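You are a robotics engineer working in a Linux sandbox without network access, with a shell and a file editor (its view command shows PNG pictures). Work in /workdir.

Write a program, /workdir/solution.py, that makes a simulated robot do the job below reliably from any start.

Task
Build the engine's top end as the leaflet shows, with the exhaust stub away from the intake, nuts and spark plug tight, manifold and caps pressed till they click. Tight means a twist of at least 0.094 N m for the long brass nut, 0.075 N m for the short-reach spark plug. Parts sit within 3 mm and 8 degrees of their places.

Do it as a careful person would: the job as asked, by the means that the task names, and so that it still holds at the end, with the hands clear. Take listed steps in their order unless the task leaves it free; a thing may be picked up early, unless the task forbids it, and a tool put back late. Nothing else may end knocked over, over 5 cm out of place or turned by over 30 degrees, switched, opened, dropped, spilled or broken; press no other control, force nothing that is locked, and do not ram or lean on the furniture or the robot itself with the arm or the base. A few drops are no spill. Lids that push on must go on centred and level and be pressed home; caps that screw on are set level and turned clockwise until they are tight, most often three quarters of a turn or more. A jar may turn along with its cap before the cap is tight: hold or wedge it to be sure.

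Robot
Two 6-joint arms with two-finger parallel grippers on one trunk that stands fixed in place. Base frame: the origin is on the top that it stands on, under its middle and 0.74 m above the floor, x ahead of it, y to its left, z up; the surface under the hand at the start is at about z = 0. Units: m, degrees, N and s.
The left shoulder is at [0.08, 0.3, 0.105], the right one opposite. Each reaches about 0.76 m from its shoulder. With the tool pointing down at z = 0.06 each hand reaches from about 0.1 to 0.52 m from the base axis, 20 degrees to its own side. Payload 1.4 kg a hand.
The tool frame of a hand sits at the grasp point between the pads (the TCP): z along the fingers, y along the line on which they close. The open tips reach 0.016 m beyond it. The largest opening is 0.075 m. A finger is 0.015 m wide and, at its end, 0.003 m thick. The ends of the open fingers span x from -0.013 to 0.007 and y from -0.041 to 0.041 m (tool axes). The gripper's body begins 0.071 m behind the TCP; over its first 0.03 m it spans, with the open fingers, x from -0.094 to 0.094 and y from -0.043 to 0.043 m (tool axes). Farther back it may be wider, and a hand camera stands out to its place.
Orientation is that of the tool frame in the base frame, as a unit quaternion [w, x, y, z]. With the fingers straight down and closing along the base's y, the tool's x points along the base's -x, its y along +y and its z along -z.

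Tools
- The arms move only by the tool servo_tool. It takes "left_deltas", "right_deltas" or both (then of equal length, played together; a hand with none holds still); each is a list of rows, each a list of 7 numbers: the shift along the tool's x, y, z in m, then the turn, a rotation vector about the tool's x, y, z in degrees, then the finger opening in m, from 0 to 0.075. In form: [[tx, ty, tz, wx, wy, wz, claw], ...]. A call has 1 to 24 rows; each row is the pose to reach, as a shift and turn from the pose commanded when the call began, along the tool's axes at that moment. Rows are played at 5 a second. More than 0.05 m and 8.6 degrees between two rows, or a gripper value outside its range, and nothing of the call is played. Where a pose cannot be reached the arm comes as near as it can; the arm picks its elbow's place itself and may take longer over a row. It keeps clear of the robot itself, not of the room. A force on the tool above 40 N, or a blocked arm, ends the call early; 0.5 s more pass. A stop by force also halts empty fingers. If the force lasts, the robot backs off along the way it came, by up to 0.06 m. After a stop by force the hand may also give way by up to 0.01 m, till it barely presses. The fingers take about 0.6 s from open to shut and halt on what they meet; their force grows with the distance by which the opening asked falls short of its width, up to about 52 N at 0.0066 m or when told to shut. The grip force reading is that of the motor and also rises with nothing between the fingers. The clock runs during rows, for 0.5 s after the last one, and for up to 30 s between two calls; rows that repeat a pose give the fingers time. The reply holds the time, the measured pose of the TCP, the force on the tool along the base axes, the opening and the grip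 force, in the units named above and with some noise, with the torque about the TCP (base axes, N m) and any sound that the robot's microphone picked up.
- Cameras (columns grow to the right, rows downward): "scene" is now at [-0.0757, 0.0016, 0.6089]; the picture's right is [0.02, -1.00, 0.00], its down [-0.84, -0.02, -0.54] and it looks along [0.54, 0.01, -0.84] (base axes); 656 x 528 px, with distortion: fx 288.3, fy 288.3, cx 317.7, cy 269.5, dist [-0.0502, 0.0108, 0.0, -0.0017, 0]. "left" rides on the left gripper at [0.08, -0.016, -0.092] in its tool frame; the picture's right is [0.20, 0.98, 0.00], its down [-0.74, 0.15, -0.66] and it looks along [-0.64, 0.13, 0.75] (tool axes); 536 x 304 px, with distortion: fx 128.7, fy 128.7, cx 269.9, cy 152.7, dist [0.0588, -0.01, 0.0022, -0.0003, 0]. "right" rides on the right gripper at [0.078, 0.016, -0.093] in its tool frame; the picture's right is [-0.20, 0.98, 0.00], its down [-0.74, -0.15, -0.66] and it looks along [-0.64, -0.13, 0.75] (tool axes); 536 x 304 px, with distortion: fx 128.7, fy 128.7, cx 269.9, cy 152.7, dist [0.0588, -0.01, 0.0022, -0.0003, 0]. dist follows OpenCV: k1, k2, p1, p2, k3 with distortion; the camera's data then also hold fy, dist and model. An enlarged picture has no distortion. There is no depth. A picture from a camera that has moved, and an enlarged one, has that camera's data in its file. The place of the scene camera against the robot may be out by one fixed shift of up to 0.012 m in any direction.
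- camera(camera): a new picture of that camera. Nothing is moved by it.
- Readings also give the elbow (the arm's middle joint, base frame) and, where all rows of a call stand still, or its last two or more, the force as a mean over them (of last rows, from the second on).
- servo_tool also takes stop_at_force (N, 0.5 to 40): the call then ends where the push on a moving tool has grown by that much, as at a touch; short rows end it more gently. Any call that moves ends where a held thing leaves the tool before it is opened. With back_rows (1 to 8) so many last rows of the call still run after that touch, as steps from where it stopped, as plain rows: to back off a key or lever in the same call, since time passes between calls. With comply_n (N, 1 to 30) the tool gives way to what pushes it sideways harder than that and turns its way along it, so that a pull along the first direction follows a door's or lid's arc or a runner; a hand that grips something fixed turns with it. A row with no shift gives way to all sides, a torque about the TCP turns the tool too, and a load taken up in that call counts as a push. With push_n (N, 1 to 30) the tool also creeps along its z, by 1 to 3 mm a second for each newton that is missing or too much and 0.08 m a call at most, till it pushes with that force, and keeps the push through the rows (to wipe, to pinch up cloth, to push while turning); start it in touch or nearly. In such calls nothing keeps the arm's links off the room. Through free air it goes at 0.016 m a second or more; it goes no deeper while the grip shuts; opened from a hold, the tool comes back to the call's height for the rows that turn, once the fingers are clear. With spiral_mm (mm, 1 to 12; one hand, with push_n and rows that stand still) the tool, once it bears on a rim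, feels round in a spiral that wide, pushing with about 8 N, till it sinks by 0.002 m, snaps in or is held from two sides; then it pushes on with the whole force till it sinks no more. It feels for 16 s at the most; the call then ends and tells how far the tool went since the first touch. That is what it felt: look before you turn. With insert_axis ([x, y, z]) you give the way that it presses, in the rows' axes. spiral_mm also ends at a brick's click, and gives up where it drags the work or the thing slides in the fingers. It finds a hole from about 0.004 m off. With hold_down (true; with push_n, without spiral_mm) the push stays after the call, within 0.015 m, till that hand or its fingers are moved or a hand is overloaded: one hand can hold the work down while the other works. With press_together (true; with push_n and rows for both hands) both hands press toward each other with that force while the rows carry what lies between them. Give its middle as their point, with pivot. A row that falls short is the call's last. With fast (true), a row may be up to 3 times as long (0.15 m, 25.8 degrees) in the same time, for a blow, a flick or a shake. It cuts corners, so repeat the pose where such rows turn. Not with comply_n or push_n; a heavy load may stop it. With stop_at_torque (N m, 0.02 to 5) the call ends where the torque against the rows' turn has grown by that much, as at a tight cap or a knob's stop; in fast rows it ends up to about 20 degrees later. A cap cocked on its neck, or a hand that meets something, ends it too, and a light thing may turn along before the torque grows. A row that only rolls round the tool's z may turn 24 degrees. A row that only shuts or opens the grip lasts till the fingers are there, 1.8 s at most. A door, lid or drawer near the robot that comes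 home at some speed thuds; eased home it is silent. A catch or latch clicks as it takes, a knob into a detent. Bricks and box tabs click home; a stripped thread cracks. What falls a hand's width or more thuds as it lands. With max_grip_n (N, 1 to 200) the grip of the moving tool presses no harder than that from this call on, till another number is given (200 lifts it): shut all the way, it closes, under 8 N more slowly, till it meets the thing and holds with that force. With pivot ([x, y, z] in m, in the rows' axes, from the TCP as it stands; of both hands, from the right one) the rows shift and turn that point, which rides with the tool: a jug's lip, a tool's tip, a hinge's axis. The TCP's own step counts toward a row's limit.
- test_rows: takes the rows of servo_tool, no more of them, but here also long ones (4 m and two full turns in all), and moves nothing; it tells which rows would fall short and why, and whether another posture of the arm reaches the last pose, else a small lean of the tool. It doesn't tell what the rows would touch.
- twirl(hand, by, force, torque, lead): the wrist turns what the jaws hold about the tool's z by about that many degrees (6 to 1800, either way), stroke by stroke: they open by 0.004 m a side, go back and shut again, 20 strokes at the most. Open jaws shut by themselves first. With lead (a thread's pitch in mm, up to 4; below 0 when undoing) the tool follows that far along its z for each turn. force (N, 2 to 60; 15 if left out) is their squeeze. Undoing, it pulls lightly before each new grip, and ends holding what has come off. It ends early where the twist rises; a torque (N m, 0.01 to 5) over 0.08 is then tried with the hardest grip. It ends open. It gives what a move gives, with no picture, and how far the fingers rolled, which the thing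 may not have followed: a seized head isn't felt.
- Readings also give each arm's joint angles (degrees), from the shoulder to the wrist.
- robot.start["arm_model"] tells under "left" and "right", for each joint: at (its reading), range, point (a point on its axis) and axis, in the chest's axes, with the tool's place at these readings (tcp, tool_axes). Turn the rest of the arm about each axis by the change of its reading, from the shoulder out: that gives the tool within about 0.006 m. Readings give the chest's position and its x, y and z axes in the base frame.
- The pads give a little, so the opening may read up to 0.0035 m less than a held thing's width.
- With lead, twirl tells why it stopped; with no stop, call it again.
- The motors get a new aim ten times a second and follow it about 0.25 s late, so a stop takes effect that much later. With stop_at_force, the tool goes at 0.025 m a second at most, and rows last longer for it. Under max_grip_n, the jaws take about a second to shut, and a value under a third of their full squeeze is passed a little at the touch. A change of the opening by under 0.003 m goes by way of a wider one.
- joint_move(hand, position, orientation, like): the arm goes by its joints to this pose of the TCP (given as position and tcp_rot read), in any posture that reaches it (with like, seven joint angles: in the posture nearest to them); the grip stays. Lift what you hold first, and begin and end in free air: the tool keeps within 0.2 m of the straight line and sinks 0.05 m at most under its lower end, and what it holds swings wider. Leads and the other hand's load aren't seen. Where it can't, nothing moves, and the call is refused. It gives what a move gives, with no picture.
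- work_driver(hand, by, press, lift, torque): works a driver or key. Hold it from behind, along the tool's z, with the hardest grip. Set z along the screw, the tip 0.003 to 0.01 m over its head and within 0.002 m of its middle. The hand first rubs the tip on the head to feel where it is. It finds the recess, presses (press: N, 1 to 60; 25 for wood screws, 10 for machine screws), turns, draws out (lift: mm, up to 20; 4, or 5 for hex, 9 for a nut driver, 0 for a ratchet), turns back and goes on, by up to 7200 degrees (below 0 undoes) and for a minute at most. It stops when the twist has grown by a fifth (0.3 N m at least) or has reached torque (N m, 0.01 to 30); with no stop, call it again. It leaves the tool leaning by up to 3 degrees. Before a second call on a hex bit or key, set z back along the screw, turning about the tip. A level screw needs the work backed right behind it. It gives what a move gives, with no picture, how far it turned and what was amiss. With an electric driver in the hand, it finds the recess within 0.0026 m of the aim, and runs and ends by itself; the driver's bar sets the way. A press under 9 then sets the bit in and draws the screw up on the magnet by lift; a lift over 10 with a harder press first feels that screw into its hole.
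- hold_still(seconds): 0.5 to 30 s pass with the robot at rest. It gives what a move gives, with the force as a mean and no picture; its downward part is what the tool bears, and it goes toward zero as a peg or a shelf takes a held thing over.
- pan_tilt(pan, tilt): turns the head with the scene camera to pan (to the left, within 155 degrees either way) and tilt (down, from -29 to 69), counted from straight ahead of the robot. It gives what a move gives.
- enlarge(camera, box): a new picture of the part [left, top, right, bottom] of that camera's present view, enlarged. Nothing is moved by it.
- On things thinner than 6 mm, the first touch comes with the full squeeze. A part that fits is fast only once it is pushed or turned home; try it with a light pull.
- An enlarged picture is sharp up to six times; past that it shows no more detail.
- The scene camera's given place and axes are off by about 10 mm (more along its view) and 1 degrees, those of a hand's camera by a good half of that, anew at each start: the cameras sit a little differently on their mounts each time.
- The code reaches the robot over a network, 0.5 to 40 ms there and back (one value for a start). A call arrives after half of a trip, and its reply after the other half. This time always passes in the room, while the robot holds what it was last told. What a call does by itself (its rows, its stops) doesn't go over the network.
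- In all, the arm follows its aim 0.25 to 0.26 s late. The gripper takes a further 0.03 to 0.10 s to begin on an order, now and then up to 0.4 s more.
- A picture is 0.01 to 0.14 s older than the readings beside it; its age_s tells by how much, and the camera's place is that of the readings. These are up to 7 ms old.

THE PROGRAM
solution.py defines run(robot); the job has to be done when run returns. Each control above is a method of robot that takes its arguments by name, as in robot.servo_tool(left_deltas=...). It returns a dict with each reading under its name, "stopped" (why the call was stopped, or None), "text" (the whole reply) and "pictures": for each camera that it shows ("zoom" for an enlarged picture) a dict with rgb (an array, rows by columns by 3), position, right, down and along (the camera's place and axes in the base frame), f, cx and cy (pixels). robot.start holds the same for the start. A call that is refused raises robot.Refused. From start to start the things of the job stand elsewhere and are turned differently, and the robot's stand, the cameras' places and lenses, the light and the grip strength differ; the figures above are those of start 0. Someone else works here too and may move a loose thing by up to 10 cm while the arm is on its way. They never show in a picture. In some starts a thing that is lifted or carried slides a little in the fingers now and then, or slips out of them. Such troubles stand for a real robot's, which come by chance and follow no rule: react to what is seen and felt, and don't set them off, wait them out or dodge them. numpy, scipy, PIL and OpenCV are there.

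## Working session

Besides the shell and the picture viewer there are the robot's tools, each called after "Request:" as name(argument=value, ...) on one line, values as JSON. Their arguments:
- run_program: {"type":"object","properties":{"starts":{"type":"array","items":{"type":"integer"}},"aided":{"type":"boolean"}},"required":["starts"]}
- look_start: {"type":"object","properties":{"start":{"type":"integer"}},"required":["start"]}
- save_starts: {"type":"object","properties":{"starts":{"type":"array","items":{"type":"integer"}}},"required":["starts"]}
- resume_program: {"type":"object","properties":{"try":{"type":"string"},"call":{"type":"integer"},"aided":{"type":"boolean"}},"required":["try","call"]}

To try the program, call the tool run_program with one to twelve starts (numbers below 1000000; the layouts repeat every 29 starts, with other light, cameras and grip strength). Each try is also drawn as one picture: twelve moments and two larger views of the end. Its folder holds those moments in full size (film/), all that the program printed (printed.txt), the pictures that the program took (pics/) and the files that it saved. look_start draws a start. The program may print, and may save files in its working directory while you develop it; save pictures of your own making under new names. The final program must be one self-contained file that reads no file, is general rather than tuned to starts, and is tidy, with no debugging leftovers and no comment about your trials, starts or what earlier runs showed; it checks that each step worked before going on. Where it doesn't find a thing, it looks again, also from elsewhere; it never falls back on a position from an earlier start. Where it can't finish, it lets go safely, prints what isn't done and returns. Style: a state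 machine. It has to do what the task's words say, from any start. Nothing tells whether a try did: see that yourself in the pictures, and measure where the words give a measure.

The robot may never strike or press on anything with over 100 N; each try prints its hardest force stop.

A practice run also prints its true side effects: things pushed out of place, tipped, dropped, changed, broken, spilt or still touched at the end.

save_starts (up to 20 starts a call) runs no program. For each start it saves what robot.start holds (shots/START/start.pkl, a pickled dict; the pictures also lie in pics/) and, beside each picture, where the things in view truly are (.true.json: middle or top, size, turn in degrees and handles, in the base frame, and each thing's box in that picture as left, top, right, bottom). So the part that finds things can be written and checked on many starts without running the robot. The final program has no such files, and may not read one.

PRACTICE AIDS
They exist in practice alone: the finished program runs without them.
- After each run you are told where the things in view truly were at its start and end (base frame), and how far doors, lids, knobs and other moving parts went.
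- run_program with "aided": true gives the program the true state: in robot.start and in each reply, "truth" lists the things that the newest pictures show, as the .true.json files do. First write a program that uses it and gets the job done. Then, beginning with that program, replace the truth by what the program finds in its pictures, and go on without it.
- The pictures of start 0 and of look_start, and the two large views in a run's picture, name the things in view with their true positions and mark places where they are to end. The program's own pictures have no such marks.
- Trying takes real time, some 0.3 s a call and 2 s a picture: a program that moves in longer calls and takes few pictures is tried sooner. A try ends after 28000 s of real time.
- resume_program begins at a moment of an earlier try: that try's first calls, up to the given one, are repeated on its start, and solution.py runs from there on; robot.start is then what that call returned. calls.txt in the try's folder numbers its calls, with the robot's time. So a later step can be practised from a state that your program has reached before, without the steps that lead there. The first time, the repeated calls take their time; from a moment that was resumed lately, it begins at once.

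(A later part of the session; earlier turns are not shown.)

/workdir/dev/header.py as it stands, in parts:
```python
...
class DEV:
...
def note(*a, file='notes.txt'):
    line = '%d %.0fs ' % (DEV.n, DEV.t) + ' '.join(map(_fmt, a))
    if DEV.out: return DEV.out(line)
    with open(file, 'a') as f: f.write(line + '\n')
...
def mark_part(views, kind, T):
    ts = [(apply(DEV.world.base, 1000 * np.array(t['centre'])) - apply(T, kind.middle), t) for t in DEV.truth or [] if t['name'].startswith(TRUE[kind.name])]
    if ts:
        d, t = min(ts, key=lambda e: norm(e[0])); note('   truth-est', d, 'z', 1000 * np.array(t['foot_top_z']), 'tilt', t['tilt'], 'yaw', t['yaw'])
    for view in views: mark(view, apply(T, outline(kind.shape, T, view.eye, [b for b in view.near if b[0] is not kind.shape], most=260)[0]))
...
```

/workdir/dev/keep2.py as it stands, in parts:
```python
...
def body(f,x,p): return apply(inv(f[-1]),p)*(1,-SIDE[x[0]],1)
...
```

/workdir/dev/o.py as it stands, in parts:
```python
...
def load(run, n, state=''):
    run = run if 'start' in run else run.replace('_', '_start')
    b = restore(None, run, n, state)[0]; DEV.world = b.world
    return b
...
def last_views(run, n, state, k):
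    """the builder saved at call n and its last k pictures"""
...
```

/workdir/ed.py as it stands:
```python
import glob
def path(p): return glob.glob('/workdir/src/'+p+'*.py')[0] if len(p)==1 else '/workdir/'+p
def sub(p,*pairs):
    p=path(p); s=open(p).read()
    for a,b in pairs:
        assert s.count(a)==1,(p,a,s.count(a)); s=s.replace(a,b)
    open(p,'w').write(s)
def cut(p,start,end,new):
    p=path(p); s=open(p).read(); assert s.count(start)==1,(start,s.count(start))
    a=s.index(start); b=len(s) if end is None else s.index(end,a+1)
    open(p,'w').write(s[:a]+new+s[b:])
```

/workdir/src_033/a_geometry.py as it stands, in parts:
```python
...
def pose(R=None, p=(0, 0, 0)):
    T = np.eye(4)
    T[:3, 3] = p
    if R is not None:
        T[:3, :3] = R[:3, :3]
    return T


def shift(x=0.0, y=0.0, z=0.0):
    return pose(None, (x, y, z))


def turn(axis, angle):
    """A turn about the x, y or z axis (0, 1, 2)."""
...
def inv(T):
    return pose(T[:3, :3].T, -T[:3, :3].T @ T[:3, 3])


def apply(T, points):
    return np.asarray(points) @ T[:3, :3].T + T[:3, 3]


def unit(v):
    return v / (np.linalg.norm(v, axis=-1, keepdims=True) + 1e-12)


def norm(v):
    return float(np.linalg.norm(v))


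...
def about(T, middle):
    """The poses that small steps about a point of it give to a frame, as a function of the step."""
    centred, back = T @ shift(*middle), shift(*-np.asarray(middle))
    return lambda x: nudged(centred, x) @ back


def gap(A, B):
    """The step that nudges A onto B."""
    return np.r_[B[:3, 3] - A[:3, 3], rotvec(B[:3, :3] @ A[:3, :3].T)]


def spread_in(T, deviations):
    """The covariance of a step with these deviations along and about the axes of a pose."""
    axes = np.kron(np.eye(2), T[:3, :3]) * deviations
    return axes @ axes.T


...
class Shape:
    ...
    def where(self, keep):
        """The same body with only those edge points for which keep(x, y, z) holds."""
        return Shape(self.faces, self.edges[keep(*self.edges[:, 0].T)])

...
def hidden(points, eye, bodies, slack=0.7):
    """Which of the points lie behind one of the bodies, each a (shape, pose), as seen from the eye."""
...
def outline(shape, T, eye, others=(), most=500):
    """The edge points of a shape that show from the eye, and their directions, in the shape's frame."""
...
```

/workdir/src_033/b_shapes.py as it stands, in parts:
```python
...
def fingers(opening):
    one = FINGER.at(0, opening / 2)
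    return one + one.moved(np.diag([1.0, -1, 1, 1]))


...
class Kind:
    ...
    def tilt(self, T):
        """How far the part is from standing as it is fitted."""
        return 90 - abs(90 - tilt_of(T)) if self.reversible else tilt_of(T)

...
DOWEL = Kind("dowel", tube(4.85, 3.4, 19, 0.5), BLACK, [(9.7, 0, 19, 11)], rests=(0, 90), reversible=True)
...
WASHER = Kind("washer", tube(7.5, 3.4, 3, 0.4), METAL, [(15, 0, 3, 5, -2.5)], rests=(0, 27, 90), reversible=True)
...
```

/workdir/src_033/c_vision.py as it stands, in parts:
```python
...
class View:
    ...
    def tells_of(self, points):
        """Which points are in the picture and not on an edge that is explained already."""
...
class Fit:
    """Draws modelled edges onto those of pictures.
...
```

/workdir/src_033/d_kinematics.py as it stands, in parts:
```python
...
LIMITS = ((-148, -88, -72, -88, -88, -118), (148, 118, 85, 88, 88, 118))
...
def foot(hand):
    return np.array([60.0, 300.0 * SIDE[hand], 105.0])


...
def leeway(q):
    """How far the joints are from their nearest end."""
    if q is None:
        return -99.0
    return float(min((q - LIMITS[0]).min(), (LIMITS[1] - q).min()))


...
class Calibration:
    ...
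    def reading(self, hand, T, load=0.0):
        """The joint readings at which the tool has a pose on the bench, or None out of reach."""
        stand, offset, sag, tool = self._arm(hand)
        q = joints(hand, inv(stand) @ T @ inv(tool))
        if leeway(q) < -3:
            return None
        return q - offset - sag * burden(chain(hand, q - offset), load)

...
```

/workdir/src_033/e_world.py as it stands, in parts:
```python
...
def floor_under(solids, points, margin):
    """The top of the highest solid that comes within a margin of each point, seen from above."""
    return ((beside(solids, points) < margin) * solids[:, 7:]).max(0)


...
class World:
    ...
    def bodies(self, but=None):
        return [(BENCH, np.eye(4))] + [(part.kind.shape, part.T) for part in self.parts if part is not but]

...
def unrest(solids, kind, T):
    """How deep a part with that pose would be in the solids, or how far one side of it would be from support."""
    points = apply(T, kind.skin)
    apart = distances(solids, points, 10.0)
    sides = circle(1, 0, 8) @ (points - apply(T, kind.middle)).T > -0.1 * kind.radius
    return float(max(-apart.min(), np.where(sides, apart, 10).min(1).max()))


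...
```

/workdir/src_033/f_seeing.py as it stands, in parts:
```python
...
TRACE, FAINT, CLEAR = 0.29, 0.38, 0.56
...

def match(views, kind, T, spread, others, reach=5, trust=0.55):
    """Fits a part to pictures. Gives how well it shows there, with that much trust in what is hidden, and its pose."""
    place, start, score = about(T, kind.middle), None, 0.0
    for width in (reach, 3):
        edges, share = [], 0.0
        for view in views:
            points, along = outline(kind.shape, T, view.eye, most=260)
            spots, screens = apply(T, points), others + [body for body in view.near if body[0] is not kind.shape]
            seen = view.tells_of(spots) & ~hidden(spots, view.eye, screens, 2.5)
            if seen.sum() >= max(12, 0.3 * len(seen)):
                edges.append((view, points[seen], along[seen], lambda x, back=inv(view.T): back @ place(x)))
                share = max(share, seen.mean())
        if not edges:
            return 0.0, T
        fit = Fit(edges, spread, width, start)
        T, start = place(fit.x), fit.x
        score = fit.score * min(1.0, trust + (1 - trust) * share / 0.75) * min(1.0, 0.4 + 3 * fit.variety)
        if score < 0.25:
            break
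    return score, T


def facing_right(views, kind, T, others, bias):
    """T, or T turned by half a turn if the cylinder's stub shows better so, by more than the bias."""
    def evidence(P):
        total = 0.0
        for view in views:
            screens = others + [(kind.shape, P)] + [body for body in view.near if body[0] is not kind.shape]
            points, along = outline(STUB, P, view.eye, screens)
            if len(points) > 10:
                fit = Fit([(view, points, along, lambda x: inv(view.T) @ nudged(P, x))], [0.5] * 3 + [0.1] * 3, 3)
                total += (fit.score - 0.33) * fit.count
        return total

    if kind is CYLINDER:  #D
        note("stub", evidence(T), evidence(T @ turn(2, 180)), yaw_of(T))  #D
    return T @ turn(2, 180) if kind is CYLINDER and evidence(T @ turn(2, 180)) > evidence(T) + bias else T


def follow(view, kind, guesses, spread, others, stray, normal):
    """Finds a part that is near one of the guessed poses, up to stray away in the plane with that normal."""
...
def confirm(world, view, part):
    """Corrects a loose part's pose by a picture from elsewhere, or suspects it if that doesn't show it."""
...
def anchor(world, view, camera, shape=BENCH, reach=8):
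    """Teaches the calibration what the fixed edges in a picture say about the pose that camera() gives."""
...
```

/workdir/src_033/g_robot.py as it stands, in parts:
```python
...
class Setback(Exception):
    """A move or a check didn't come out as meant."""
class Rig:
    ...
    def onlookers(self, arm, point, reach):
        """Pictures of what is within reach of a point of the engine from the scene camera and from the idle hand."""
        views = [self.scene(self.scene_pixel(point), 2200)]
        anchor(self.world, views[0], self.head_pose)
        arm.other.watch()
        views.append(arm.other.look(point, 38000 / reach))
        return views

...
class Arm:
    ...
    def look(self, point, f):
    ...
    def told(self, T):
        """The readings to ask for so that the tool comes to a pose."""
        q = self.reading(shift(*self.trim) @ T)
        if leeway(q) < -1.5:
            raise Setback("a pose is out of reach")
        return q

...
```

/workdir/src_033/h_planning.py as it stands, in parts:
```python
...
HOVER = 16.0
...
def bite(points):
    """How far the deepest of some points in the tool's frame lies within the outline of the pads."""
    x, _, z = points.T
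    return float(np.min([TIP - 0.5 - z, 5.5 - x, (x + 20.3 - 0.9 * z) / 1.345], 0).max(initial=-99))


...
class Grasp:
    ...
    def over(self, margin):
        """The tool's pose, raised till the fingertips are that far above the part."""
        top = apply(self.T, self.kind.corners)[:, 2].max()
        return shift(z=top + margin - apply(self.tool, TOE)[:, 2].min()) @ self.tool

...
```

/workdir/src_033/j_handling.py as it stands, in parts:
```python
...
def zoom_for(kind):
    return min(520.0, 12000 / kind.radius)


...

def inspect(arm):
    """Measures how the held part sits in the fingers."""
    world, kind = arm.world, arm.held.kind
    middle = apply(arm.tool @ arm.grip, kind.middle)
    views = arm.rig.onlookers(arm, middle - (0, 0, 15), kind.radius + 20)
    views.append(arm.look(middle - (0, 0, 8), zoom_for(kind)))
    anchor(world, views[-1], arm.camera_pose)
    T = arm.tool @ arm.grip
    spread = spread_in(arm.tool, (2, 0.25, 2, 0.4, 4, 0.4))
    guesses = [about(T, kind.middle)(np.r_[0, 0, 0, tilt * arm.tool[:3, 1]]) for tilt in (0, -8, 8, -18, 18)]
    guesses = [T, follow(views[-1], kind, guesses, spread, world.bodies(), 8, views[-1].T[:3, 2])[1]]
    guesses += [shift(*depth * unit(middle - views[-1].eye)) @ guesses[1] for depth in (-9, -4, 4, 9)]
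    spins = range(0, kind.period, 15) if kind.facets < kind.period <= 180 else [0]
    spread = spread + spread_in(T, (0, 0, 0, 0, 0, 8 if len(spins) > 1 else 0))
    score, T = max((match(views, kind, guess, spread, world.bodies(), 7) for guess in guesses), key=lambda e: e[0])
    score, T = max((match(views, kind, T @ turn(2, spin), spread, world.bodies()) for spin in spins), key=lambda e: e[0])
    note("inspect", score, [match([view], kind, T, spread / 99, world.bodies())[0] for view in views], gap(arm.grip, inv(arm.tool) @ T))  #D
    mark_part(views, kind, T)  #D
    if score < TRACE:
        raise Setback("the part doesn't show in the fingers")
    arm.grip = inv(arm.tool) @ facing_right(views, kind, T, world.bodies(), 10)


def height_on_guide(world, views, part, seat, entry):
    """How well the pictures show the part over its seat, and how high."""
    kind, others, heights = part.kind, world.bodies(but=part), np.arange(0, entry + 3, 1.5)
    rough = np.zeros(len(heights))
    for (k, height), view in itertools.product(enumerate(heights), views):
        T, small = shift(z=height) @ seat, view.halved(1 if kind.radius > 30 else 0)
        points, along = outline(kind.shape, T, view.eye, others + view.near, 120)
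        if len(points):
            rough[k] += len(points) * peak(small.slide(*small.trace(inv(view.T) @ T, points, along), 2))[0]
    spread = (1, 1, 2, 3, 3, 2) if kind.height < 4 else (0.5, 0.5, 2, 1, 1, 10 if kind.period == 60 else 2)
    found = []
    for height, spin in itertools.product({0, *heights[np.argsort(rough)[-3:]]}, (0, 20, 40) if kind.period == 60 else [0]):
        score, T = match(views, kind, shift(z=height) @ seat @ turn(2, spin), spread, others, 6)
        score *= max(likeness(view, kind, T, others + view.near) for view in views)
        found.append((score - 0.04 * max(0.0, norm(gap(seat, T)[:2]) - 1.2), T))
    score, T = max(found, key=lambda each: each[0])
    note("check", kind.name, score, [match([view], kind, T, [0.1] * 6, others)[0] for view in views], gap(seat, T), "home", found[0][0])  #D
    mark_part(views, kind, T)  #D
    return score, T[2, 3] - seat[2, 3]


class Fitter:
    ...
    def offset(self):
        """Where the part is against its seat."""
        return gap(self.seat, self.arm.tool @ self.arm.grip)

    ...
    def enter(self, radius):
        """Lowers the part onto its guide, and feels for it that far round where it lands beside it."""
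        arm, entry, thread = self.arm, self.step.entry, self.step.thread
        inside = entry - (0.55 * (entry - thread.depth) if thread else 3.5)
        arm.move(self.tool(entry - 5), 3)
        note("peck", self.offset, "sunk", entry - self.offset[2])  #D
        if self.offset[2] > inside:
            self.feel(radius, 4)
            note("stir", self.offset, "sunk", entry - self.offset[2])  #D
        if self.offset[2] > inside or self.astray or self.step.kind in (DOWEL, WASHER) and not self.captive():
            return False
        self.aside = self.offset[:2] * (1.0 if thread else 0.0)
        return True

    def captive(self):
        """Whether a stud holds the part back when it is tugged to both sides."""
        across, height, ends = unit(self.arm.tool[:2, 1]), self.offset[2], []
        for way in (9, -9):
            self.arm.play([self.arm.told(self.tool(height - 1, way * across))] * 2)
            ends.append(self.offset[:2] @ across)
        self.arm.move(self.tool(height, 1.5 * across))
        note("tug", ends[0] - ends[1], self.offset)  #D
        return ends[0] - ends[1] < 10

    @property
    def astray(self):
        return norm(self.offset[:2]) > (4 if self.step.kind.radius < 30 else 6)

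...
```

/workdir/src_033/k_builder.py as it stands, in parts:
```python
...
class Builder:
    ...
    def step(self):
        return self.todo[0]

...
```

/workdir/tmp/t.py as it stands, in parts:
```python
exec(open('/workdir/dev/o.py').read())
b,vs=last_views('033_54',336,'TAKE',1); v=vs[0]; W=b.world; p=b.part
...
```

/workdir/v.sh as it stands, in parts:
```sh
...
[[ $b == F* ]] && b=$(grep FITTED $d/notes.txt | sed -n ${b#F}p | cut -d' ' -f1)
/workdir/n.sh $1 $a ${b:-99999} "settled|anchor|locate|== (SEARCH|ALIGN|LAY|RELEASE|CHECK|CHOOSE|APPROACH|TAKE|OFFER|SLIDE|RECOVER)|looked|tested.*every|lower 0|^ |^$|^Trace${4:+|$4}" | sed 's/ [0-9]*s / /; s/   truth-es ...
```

View /workdir/tmp/a.png

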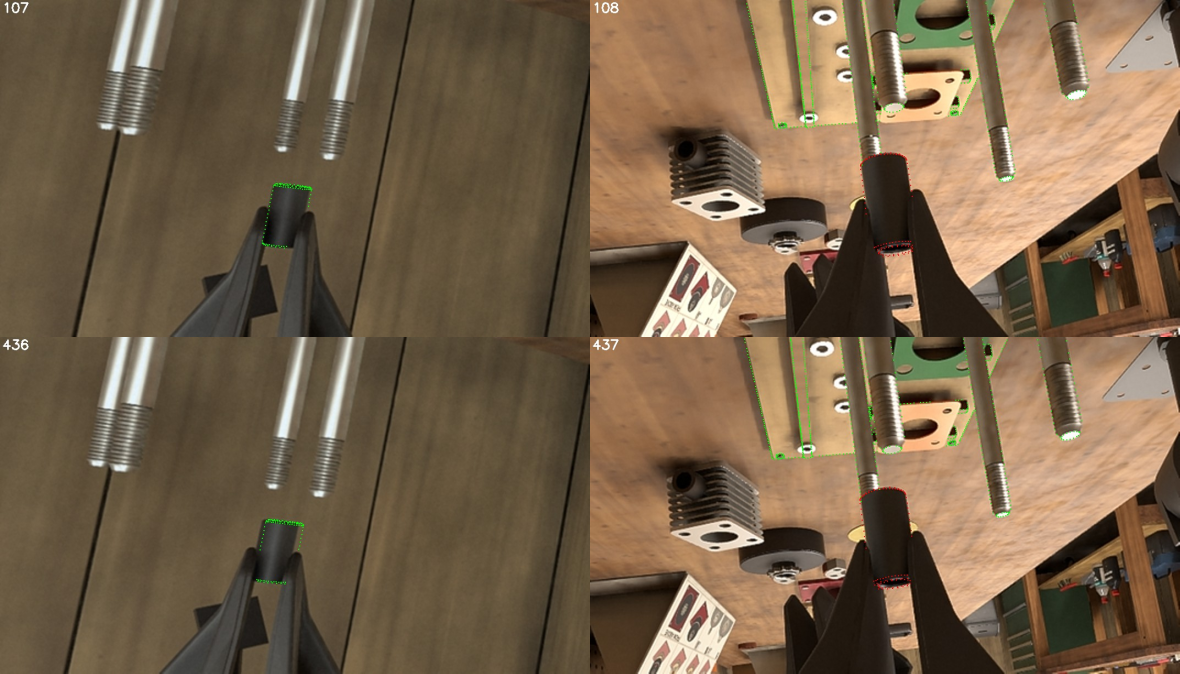

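```bash
cd /workdir && sed -n 1,20p src/a_geometry.py; grep -n -A8 "^def spread_in\|^def about\|^def shift" src/a_geometry.py; cat dev/es.py | head -30; grep -h " tug " runs/0{24,30,32,33}_*/notes.txt | wc -l; for k in dowel washer; do for f in runs/0{24,30,32,33}_*/notes.txt; do awk -v k=$k '/== ENTER/{kind=$5} / tug /{if(kind==k) printf "%d\n",$4}' $f; done | sort -n | uniq -c | awk '{printf "%s:%s ",$2,$1}'; echo; done
```

```text
"""Builds the top end of the engine. Lengths are in millimetres, angles in degrees."""
import collections
import copy
import enum
import itertools
import math
import re

import cv2
import numpy as np

cv2.setNumThreads(1)


# ---------------------------------------------------------------- poses

def rot(vector):
    """The rotation matrix of a rotation vector."""
    return cv2.Rodrigues(np.radians(np.asarray(vector, float)))[0]

34:def shift(x=0.0, y=0.0, z=0.0):
35-    return pose(None, (x, y, z))
36-
37-
38-def turn(axis, angle):
39-    """A turn about the x, y or z axis (0, 1, 2)."""
40-    i, j = (axis + 1) % 3, (axis + 2) % 3
41-    T = np.eye(4)
42-    T[i, i] = T[j, j] = math.cos(math.radians(angle))
--
69:def about(T, middle):
70-    """The poses that small steps about a point of it give to a frame, as a function of the step."""
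71-    centred, back = T @ shift(*middle), shift(*-np.asarray(middle))
72-    return lambda x: nudged(centred, x) @ back
73-
74-
75-def gap(A, B):
76-    """The step that nudges A onto B."""
77-    return np.r_[B[:3, 3] - A[:3, 3], rotvec(B[:3, :3] @ A[:3, :3].T)]
--
80:def spread_in(T, deviations):
81-    """The covariance of a step with these deviations along and about the axes of a pose."""
82-    axes = np.kron(np.eye(2), T[:3, :3]) * deviations
83-    return axes @ axes.T
84-
85-
86-def yaw_of(T):
87-    return math.degrees(math.atan2(T[1, 0] - T[0, 1], T[0, 0] + T[1, 1]))
88-
import glob, sys, re, collections
res = collections.defaultdict(list)
for f in sorted(sum((glob.glob('/workdir/runs/%s_start*/notes.txt' % r) for r in sys.argv[1:]), [])):
    seq = ''; hand = ''
    for l in open(f):
        w = l.split()
        if len(w) < 3: continue
        if w[2] == 'plan': hand = w[4][0] + w[5]
        if w[2] == 'peck': seq += 'p'
        if w[2] == 'stir': seq = seq[:-1] + 's'
        if w[2] == 'FITTED': res[' '.join(w[3:])].append(hand + ':' + seq if len(seq) > 1 else seq); seq = ''
for k, v in res.items(): print(k, ' '.join(v))
186
1:1 2:21 3:24 4:10 5:5 6:2 8:1 10:1 11:1 13:2 14:1 
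2:1 3:1 4:2 5:18 6:61 7:32 14:1 16:1 
```

```bash
cd /workdir && PYTHONPATH=. python3 - <<'E'
from ed import *
cut('f','def match(views','def facing_right','''def match(views, kind, T, spread, others, reach=5, trust=0.55, slack=()):
    """Fits a part to pictures. Gives how well it shows there, with that much trust in what is hidden, and its pose.
    The slack tells how far each camera may be off its place along its own axes."""
    place, start, score = about(T, kind.middle), None, 0.0
    if slack:
        spread = np.pad(spread, (0, np.size(slack))) + np.diag(np.r_[np.zeros(6), np.ravel(slack)] ** 2)
    for width in (reach, 3):
        edges, share = [], 0.0
        for k, view in zip(itertools.count(6, 3), views):
            points, along = outline(kind.shape, T, view.eye, most=260)
            spots, screens = apply(T, points), others + [body for body in view.near if body[0] is not kind.shape]
            seen = view.tells_of(spots) & ~hidden(spots, view.eye, screens, 2.5)
            if seen.sum() >= max(12, 0.3 * len(seen)):
                edges.append((view, points[seen], along[seen],
                              lambda x, k=k, back=inv(view.T): shift(*x[k:k + 3]) @ back @ place(x[:6])))
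                share = max(share, seen.mean())
        if not edges:
            return 0.0, T
        fit = Fit(edges, spread, width, start)
        T, start = place(fit.x[:6]), fit.x
        score = fit.score * min(1.0, trust + (1 - trust) * share / 0.75) * min(1.0, 0.4 + 3 * fit.variety)
        if score < 0.25:
            break
    return score, T


''')
cut('j','def inspect(arm)','def height_on_guide','''def in_fingers(views, arm, slack=((0.7, 0.7, 5), (0.7, 0.7, 3), (0.05, 0.05, 1.5))):
    """How well the pictures, the last from the hand's own camera, show the held part between the pads, and its pose."""
    def best(guesses, spread, reach, slack=()):
        found = [match(views, kind, guess, spread, others, reach, slack=slack) for guess in guesses]
        return max(((score * between_pads(kind, inv(tool) @ T), T) for score, T in found), key=lambda each: each[0])

    kind, tool, others = arm.held.kind, arm.tool, arm.world.bodies()
    T, spread = tool @ arm.grip, spread_in(tool, (2, 0.25, 2, 0.4, 4, 0.4))
    guesses = [about(T, kind.middle)(np.r_[0, 0, 0, tilt * tool[:3, 1]]) for tilt in (0, -8, 8, -18, 18)]
    guesses = [T, follow(views[-1], kind, guesses, spread, others, 8, views[-1].T[:3, 2])[1]]
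    guesses += [shift(*depth * unit(apply(T, kind.middle) - views[-1].eye)) @ guesses[1] for depth in (-9, -4, 4, 9)]
    spins = range(0, kind.period, 15) if kind.facets < kind.period <= 180 else [0]
    spread = spread + spread_in(T, (0, 0, 0, 0, 0, 8 if len(spins) > 1 else 0))
    T = best(guesses, spread, 7, SL1 and slack)[1]
    return best([T @ turn(2, spin) for spin in spins], spread, 5, slack)


def between_pads(kind, grip):
    """Whether the fingers can hold a part that has this pose in the tool's frame."""
    return abs(apply(grip, kind.middle)[1]) < 2 + 0.06 * kind.radius and bite(apply(grip, kind.skin)) > -1


def inspect(arm):
    """Measures how the held part sits in the fingers."""
    world, kind = arm.world, arm.held.kind
    middle = apply(arm.tool @ arm.grip, kind.middle)
    views = arm.rig.onlookers(arm, middle - (0, 0, 15), kind.radius + 20)
    views.append(arm.look(middle - (0, 0, 8), zoom_for(kind)))
    anchor(world, views[-1], arm.camera_pose)
    score, T = in_fingers(views, arm)
    note("inspect", score, [match([view], kind, T, [0.1] * 6, world.bodies())[0] for view in views], gap(arm.grip, inv(arm.tool) @ T))  #D
    mark_part(views, kind, T)  #D
    if score < TRACE:
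        raise Setback("the part doesn't show in the fingers")
    arm.grip = inv(arm.tool) @ facing_right(views, kind, T, world.bodies(), 10)


''')
E
grep -n "def facing_right\|def height_on_guide" src/*.py
cat > dev/ins.py <<'E'
"""replays first inspections and compares with the truth"""
exec(open('/workdir/dev/o.py').read())
DEV.out=lambda s:None
out=[]
for run in sys.argv[2:]:
    R=run.replace('_','_start'); L=open('runs/%s/notes.txt'%R).read().split('\n')
    vec=lambda l: np.array(list(map(float,l.split('[')[1].split(']')[0].split())))
    offs=[vec(L[i+1])+vec(l[l.index(']')+1:])[:3] for i,l in enumerate(L[:-1]) if ' check ' in l and 'truth-est' in L[i+1] and ('nut' in l or 'washer' in l or 'dowel' in l)]
    off=np.median(offs,0); offer=None; first=False
    for i,l in enumerate(L):
        w=l.split()
        if '== TAKE' in l: first=True
        if '== OFFER' in l: offer=int(w[0])
        if len(w)>2 and w[2]=='inspect' and first and 'truth-est' in L[i+1] and any('== ALIGN' in x for x in L[i+1:i+4]):
            first=False; n=int(w[0]); b0=load(run,offer,'OFFER')
            if b0.arm.held.kind.radius>40: continue
            b,vs=last_views(run,n,'ALIGN',3); a=b.arm; k=a.held.kind
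            true=apply(a.tool@a.grip,k.middle)+vec(L[i+1])-off; a.grip=b0.arm.grip
            d=unit((true-vs[-1].eye)); res=[apply(a.tool@a.grip,k.middle)-true]; sc=[]
            for SL1,sl in (((),()),((),((.7,.7,5),(.7,.7,3),(.05,.05,1.5))),(True,((.7,.7,5),(.7,.7,3),(.05,.05,1.5))),(True,((.5,.5,5),(1.2,1.2,3),(.05,.05,0.8)))):
                s,T=in_fingers(vs,a,sl); res.append(apply(T,k.middle)-true); sc.append(s)
            g=inv(a.tool)@T
            out.append((run,n,k.name,b.grasp.lean,d,np.array(res),sc,apply(g,k.middle)[1],bite(apply(g,k.skin))))
pickle.dump(out,open(sys.argv[1],'wb'))
E
(timeout 560 python3 dev/ins.py tmp/i1.pkl 030_1 030_3 030_4 030_16 024_2 024_5 & timeout 560 python3 dev/ins.py tmp/i2.pkl 030_17 030_18 030_19 024_6 024_7 024_12; wait) 2>&1 | tail -20
```

```text
src/f_seeing.py:40:def facing_right(views, kind, T, others, bias):
src/j_handling.py:51:def height_on_guide(world, views, part, seat, entry):
```

```bash
cd /workdir; ls -la tmp/i1.pkl tmp/i2.pkl; cat > tmp/u.py <<'E'
import pickle,numpy as np,collections
np.set_printoptions(precision=2,suppress=True,linewidth=170)
o=pickle.load(open('tmp/i1.pkl','rb'))+pickle.load(open('tmp/i2.pkl','rb'))
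by=collections.defaultdict(list)
for r in o: by[r[2]].append(r)
print('cols: prior old last all alt')
for k,v in by.items():
    e=np.array([np.linalg.norm(r[5][:,:2],axis=1) for r in v]); d=np.array([r[5]@r[4] for r in v])
    print('%-14s'%k,len(v),'rms',np.sqrt((e**2).mean(0)),'max',e.max(0),'bias',d.mean(0),'y %.1f bite %.1f'%(max(abs(r[7]) for r in v),min(r[8] for r in v)),'score',np.min([r[6] for r in v],0))
E
python3 tmp/u.py
```

```text
-rw-r--r-- 1 agent agent 21377 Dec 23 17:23 tmp/i1.pkl
-rw-r--r-- 1 agent agent 21851 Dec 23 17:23 tmp/i2.pkl
cols: prior old last all alt
dowel          24 rms [1.05 0.91 0.73 0.81 0.84] max [2.43 2.04 1.73 2.39 2.23] bias [ 0.33 -0.41 -0.18 -0.13  0.14] y 0.3 bite 4.9 score [0.4  0.43 0.43 0.43]
washer         50 rms [1.05 0.88 0.91 0.85 0.76] max [4.15 2.75 2.74 2.08 1.98] bias [ 0.3  -0.58 -0.65 -0.52 -0.42] y 1.2 bite 1.4 score [0.38 0.39 0.38 0.39]
nut            47 rms [1.04 0.68 0.58 0.57 0.55] max [2.17 1.67 1.28 1.28 1.26] bias [-0.1  -0.31 -0.14 -0.08 -0.17] y 0.4 bite 5.5 score [0.41 0.55 0.55 0.52]
spark plug     11 rms [1.46 0.6  0.7  0.73 0.84] max [2.8  1.42 1.39 1.47 1.2 ] bias [-1.05 -0.67 -0.53 -0.51  0.18] y 0.5 bite 13.3 score [0.39 0.42 0.41 0.41]
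reed valve     11 rms [1.73 0.77 0.81 1.43 0.81] max [3.39 1.35 1.71 3.65 1.83] bias [ 1.56 -0.05  0.06  0.54  0.22] y 0.4 bite 5.1 score [0.49 0.54 0.54 0.55]
suppressor cap 2 rms [0.77 0.97 0.57 0.73 0.46] max [1.05 1.28 0.67 0.87 0.58] bias [0.37 0.74 0.37 0.54 0.15] y 0.1 bite 10.2 score [0.47 0.5  0.6  0.5 ]
```

```bash
cd /workdir && PYTHONPATH=. python3 - <<'E'
from ed import *
sub('j',("def in_fingers(views, arm, slack=((0.7, 0.7, 5), (0.7, 0.7, 3), (0.05, 0.05, 1.5))):","def in_fingers(views, arm):"),
("    def best(guesses, spread, reach, slack=()):\n","    def best(guesses, reach):\n"),
("    kind, tool, others = arm.held.kind, arm.tool, arm.world.bodies()\n","    kind, tool, others = arm.held.kind, arm.tool, arm.world.bodies()\n    slack = (0.5, 0.5, 5), (1, 1, 3), (0.05, 0.05, 0.9)\n"),
("best(guesses, spread, 7, SL1 and slack)[1]","best(guesses, 7)[1]"),
("for spin in spins], spread, 5, slack)","for spin in spins], 5)"),
("bite(apply(grip, kind.skin)) > -1","bite(apply(grip, kind.skin)) > -2"),
# entering: the tug decides for dowels and washers, about the place where the part sank
('''        if self.offset[2] > inside or self.astray or self.step.kind in (DOWEL, WASHER) and not self.captive():
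            return False
        self.aside = self.offset[:2] * (1.0 if thread else 0.0)
        return True
''','''        if self.offset[2] > inside:
            return False
        if self.step.kind in (DOWEL, WASHER):
            self.aside = 0.6 * self.offset[:2]
            return norm(self.offset[:2]) < 6 and self.captive()
        guided = not self.astray
        self.aside = self.offset[:2] * (1.0 if thread else 0.0)
        return guided
'''),
("        return ends[0] - ends[1] < 10\n","        return ends[0] - ends[1] < (7.5 if self.step.kind is DOWEL else 10)\n"),
("        return norm(self.offset[:2]) > (4 if","        return norm(self.offset[:2] - self.aside) > (4 if"))
sub('e',('''    """How deep a part with that pose would be in the solids, or how far one side of it would be from support."""''',
'''    """How deep a part with that pose would be in the solids, or how far from support one side of it would be or,
    if it leans, its foot."""'''),
("    return float(max(-apart.min(), np.where(sides, apart, 10).min(1).max()))",
"""    lowest = points[[points[:, 2].argmin()]]
    hanging = (lowest[0, 2] - floor_under(solids, lowest, 0.5)[0]) * (15 < kind.tilt(T) < 70)
    return float(max(-apart.min(), np.where(sides, apart, 10).min(1).max(), hanging))"""))
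sub('g',("        if leeway(q) < -1.5:\n            raise Setback(\"a pose is out of reach\")\n        return q","        if leeway(q) < -4:\n            raise Setback(\"a pose is out of reach\")\n        return np.clip(q, *np.add(LIMITS, [[-1.5], [1.5]]))"))
E
sed -n 1,110p src/d_kinematics.py
cat > tmp/t.py <<'E'
exec(open('/workdir/dev/o.py').read())
for run,o,n in (('033_32',89,96),('033_32',187,192),('033_32',432,437),('033_54',343,348),('033_54',354,357)):
    b0=load(run,o,'OFFER'); b,vs=last_views(run,n,'ALIGN',3); a=b.arm; old=a.tool@a.grip; a.grip=b0.arm.grip
    t=time.time(); s,T=in_fingers(vs,a); print(run,n,'%.2f'%s,gap(old,T),'prior',gap(old,a.tool@a.grip),'%.1fs'%(time.time()-t))
b0=load('033_54',334,'APPROACH'); b,vs=last_views('033_54',336,'TAKE',1); b.part.T=b0.part.T; b.part.eye=b0.part.eye; confirm(b.world,vs[0],b.part)
b0=load('032_22',327,'APPROACH'); b,vs=last_views('032_22',329,'TAKE',1); b.part.T=b0.part.T; b.part.eye=b0.part.eye; confirm(b.world,vs[0],b.part)
b=load('033_49',145,'RECOVER'); print(b.arm.q,b.arm.trim,leeway(b.arm.q))
b=load('033_32',1058,'RECOVER'); print(b.arm.q,b.arm.trim,leeway(b.arm.q), b.arm.reading(b.grasp.over(HOVER)))
E
python3 tmp/t.py
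```

```text
# ---------------------------------------------------------------- kinematics

SIDE = {"left": 1, "right": -1}
DOWN = pose(np.diag([-1.0, 1.0, -1.0]))
FLANGE = pose(np.array([[0, 0, 1.0], [0, 1, 0], [-1, 0, 0]]), (166.3, 0, -44))
AXES = (2, 1, 1, 1, 2, 0)
LINKS = ((0, 0, 0), (20, 0, 0), (0, 0, 264), (245, 0, 60), (74, 0, 0), (0, 0, 0))
LIMITS = ((-148, -88, -72, -88, -88, -118), (148, 118, 85, 88, 88, 118))
STIFFNESS = (80, 80, 80, 10, 10, 10)
MASSES = ((1, 1.3, (0, 0, 132)), (2, 0.9, (122, 0, 54)), (3, 0.47, (60, 0, 50)), (4, 0.4, (10, 0, 0)),
          (5, 0.6, (65, 0, -3)))
FINGER_EDGES = np.concatenate([np.linspace(a, b, 8) for a, b in itertools.pairwise(
    ((4, 1, 8), (3, 23, -70), (-87, 24, -72), (-5, 1, 10)))])
CAMERA_EDGE = np.array([(83, -21, -95), (92, -19, -110)])


def foot(hand):
    return np.array([60.0, 300.0 * SIDE[hand], 105.0])


def chain(hand, q):
    """The frames of the six links and of the tool."""
    frames, T = [], shift(*foot(hand))
    for axis, link, angle in zip(AXES, LINKS, q):
        joint = turn(axis, angle)
        joint[:3, 3] = link
        T = T @ joint
        frames.append(T)
    return frames + [T @ FLANGE]


def joints(hand, T):
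    """The joint angles for a tool pose, or None beyond the arm's length."""
    wrist = T @ inv(FLANGE)
    x, y, z = wrist[:3, 3] - foot(hand)
    swing = math.degrees(math.atan2(y, x))
    M = turn(2, -swing) @ wrist
    sway, pitch = math.asin(max(-1, min(1, M[1, 0]))), math.atan2(-M[2, 0], M[0, 0])
    roll = math.atan2(-M[1, 2], M[1, 1])
    out, up = math.hypot(x, y) - 20 - 74 * math.cos(pitch), z + 74 * math.sin(pitch)
    upper, fore = 264, math.hypot(245, 60)
    cosine = (out * out + up * up - upper * upper - fore * fore) / (2 * upper * fore)
    if abs(cosine) > 1:
        return None
    bend = math.acos(cosine)
    shoulder = math.atan2(out, up) - math.atan2(fore * math.sin(bend), upper + fore * cosine)
    elbow = bend - math.atan2(245, 60)
    return np.r_[swing, np.degrees([shoulder, elbow, pitch - shoulder - elbow, sway, roll])]


def leeway(q):
    """How far the joints are from their nearest end."""
    if q is None:
        return -99.0
    return float(min((q - LIMITS[0]).min(), (LIMITS[1] - q).min()))


def berth(hand, q, opening):
    """How far the hand at these readings is outside the zone round its body that the robot won't enter."""
    frames = chain(hand, q)
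    if frames[-1][0, 3] > 330:
        return math.inf
    one = FINGER_EDGES + (0, opening / 2, 0)
    points = apply(frames[-1], np.r_[one, one * (1, -1, 1), CAMERA_EDGE * (1, SIDE[hand], 1)])
    x, y, z = points.T
    beyond = np.array([(np.hypot(x - 60, np.maximum(abs(abs(y) - 300) - 70, 0)) - 45, z - 65), (np.hypot(x, y) - 57, z - 56)])
    stands = np.linalg.norm(np.maximum(beyond, 0), axis=1) + np.minimum(beyond.max(1), 0)
    x, y, z = apply(inv(frames[1]), points).T
    shoulder = np.sqrt((x + 41) ** 2 + (abs(y) + 20) ** 2 + (z - 23) ** 2) - 101.5
    upper_arm = np.sqrt(x * x + y * y + np.minimum(z, 0) ** 2) - 45.5
    return float(min(stands.min(), shoulder.min(), upper_arm.min()))


def burden(frames, load):
    """The torques (N m) that gravity puts on the joints with a load (kg) in the hand."""
    torque = np.zeros(6)
    for link, mass, centre in (*MASSES, (6, load, (0, 0, 15))):
        x, y, _ = apply(frames[link], centre)
        for j in range(1, min(link, 5) + 1):
            axis, origin = frames[j][:3, AXES[j]], frames[j][:3, 3]
            torque[j] += 0.00981 * mass * (axis[1] * (x - origin[0]) - axis[0] * (y - origin[1]))
    return torque


class Calibration:
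    """A Kalman filter for where the bench stands and for how cameras and joints differ from their readings.

    It holds the bench's shift and turn, the scene camera's error and, for each arm, the joints' offsets, their
    sag under load, their play and the errors of the tool's frame and of the arm's stand."""

    FIRST = {"left": 10, "right": 40}
    PLAY = np.array([0.06, 0.06, 0.08, 0.08, 0.08, 0.1])
    BACKLASH = np.array([0.135, 0.05, 0, 0.02, 0.06, 0.04])
    TRUEST = np.array([0.0, 26, -15, 80, 0, 0])

    def __init__(self, x=0.0, y=0.0):
        mean = np.r_[np.zeros(7), 0.07, 0.08, 0.28, 0.8, 0.3, np.zeros(6), 0.8, 0, -2.1, 0, 0, 0, 3.3, 0, -2.7, 0, -0.96, 0]
        arm = np.diag(np.r_[0.45, 0.25, 0.3, 2.6, 1.8, 2.2, 0.01, 0.02, 0.04, 0.15, 0.3, 0.3, self.PLAY,
                            [0.8] * 3, [0.2] * 3, [1.0] * 3, [0.2] * 3])
        for j in range(6):
            bent = self.TRUEST + arm[:6, j]
            arm[24:27, j] = (chain("left", self.TRUEST)[-1] - chain("left", bent)[-1])[:3, 3]
        self.x = np.r_[x, y, np.zeros(8), mean, mean]
        self.P = np.diag(np.r_[30, 30, 0.3, 3, 10, 10, 15, 1.2, 1.2, 1.2, np.zeros(60)] ** 2)
        self.P[10:40, 10:40] = self.P[40:, 40:] = arm @ arm.T
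        self._ends = None, {}
        self._lag = {hand: np.zeros(6) for hand in SIDE}

033_32 96 0.62 [-0.2  2.2 -1.  -2.7 -0.5 -0. ] prior [-0.6  3.2 -1.7 -1.3 -0.1  0. ] 0.5s
033_32 192 0.57 [ 0.2  2.7 -0.9 -1.9 -0.2 -0. ] prior [ 0.1  2.9 -1.9  0.6  0.4  0. ] 0.5s
033_32 437 0.61 [-0.3  1.6 -0.7 -1.9 -0.7 -0. ] prior [-0.2  1.2  0.1 -0.  -0.3 -0. ] 0.5s
033_54 348 0.38 [-0.1 -0.  -0.1 -0.  -0.1 -0. ] prior [-1.1 -1.4 -1.6 -0.1  1.3  0. ] 0.4s
033_54 357 0.29 [ -5.2  -4.9   0.1   0.1 -12.3   0.1] prior [-4.7 -4.8  1.  -0.  -9.5  0.1] 0.5s
336 0s refind washer 0.73 [-0.06 -0.15 1.52] z 15.64 tilt 25.27 unrest 1.23
329 0s refind washer 0.86 [-1.39 -1.24 2.11] z 9.97 tilt 35.45 unrest 1.38
[ -26.1   -1.9   28.9   49.3  -22.8 -115.5] [ 0.5 -0.1  1.6] 2.489273273050884
[-43.4  51.7 -44.6  66.5 -23.3  55. ] [ 0.3 -2.8  6.2] 21.520813103014774 [-43.3  57.1 -65.4  82.  -23.8  55. ]
```

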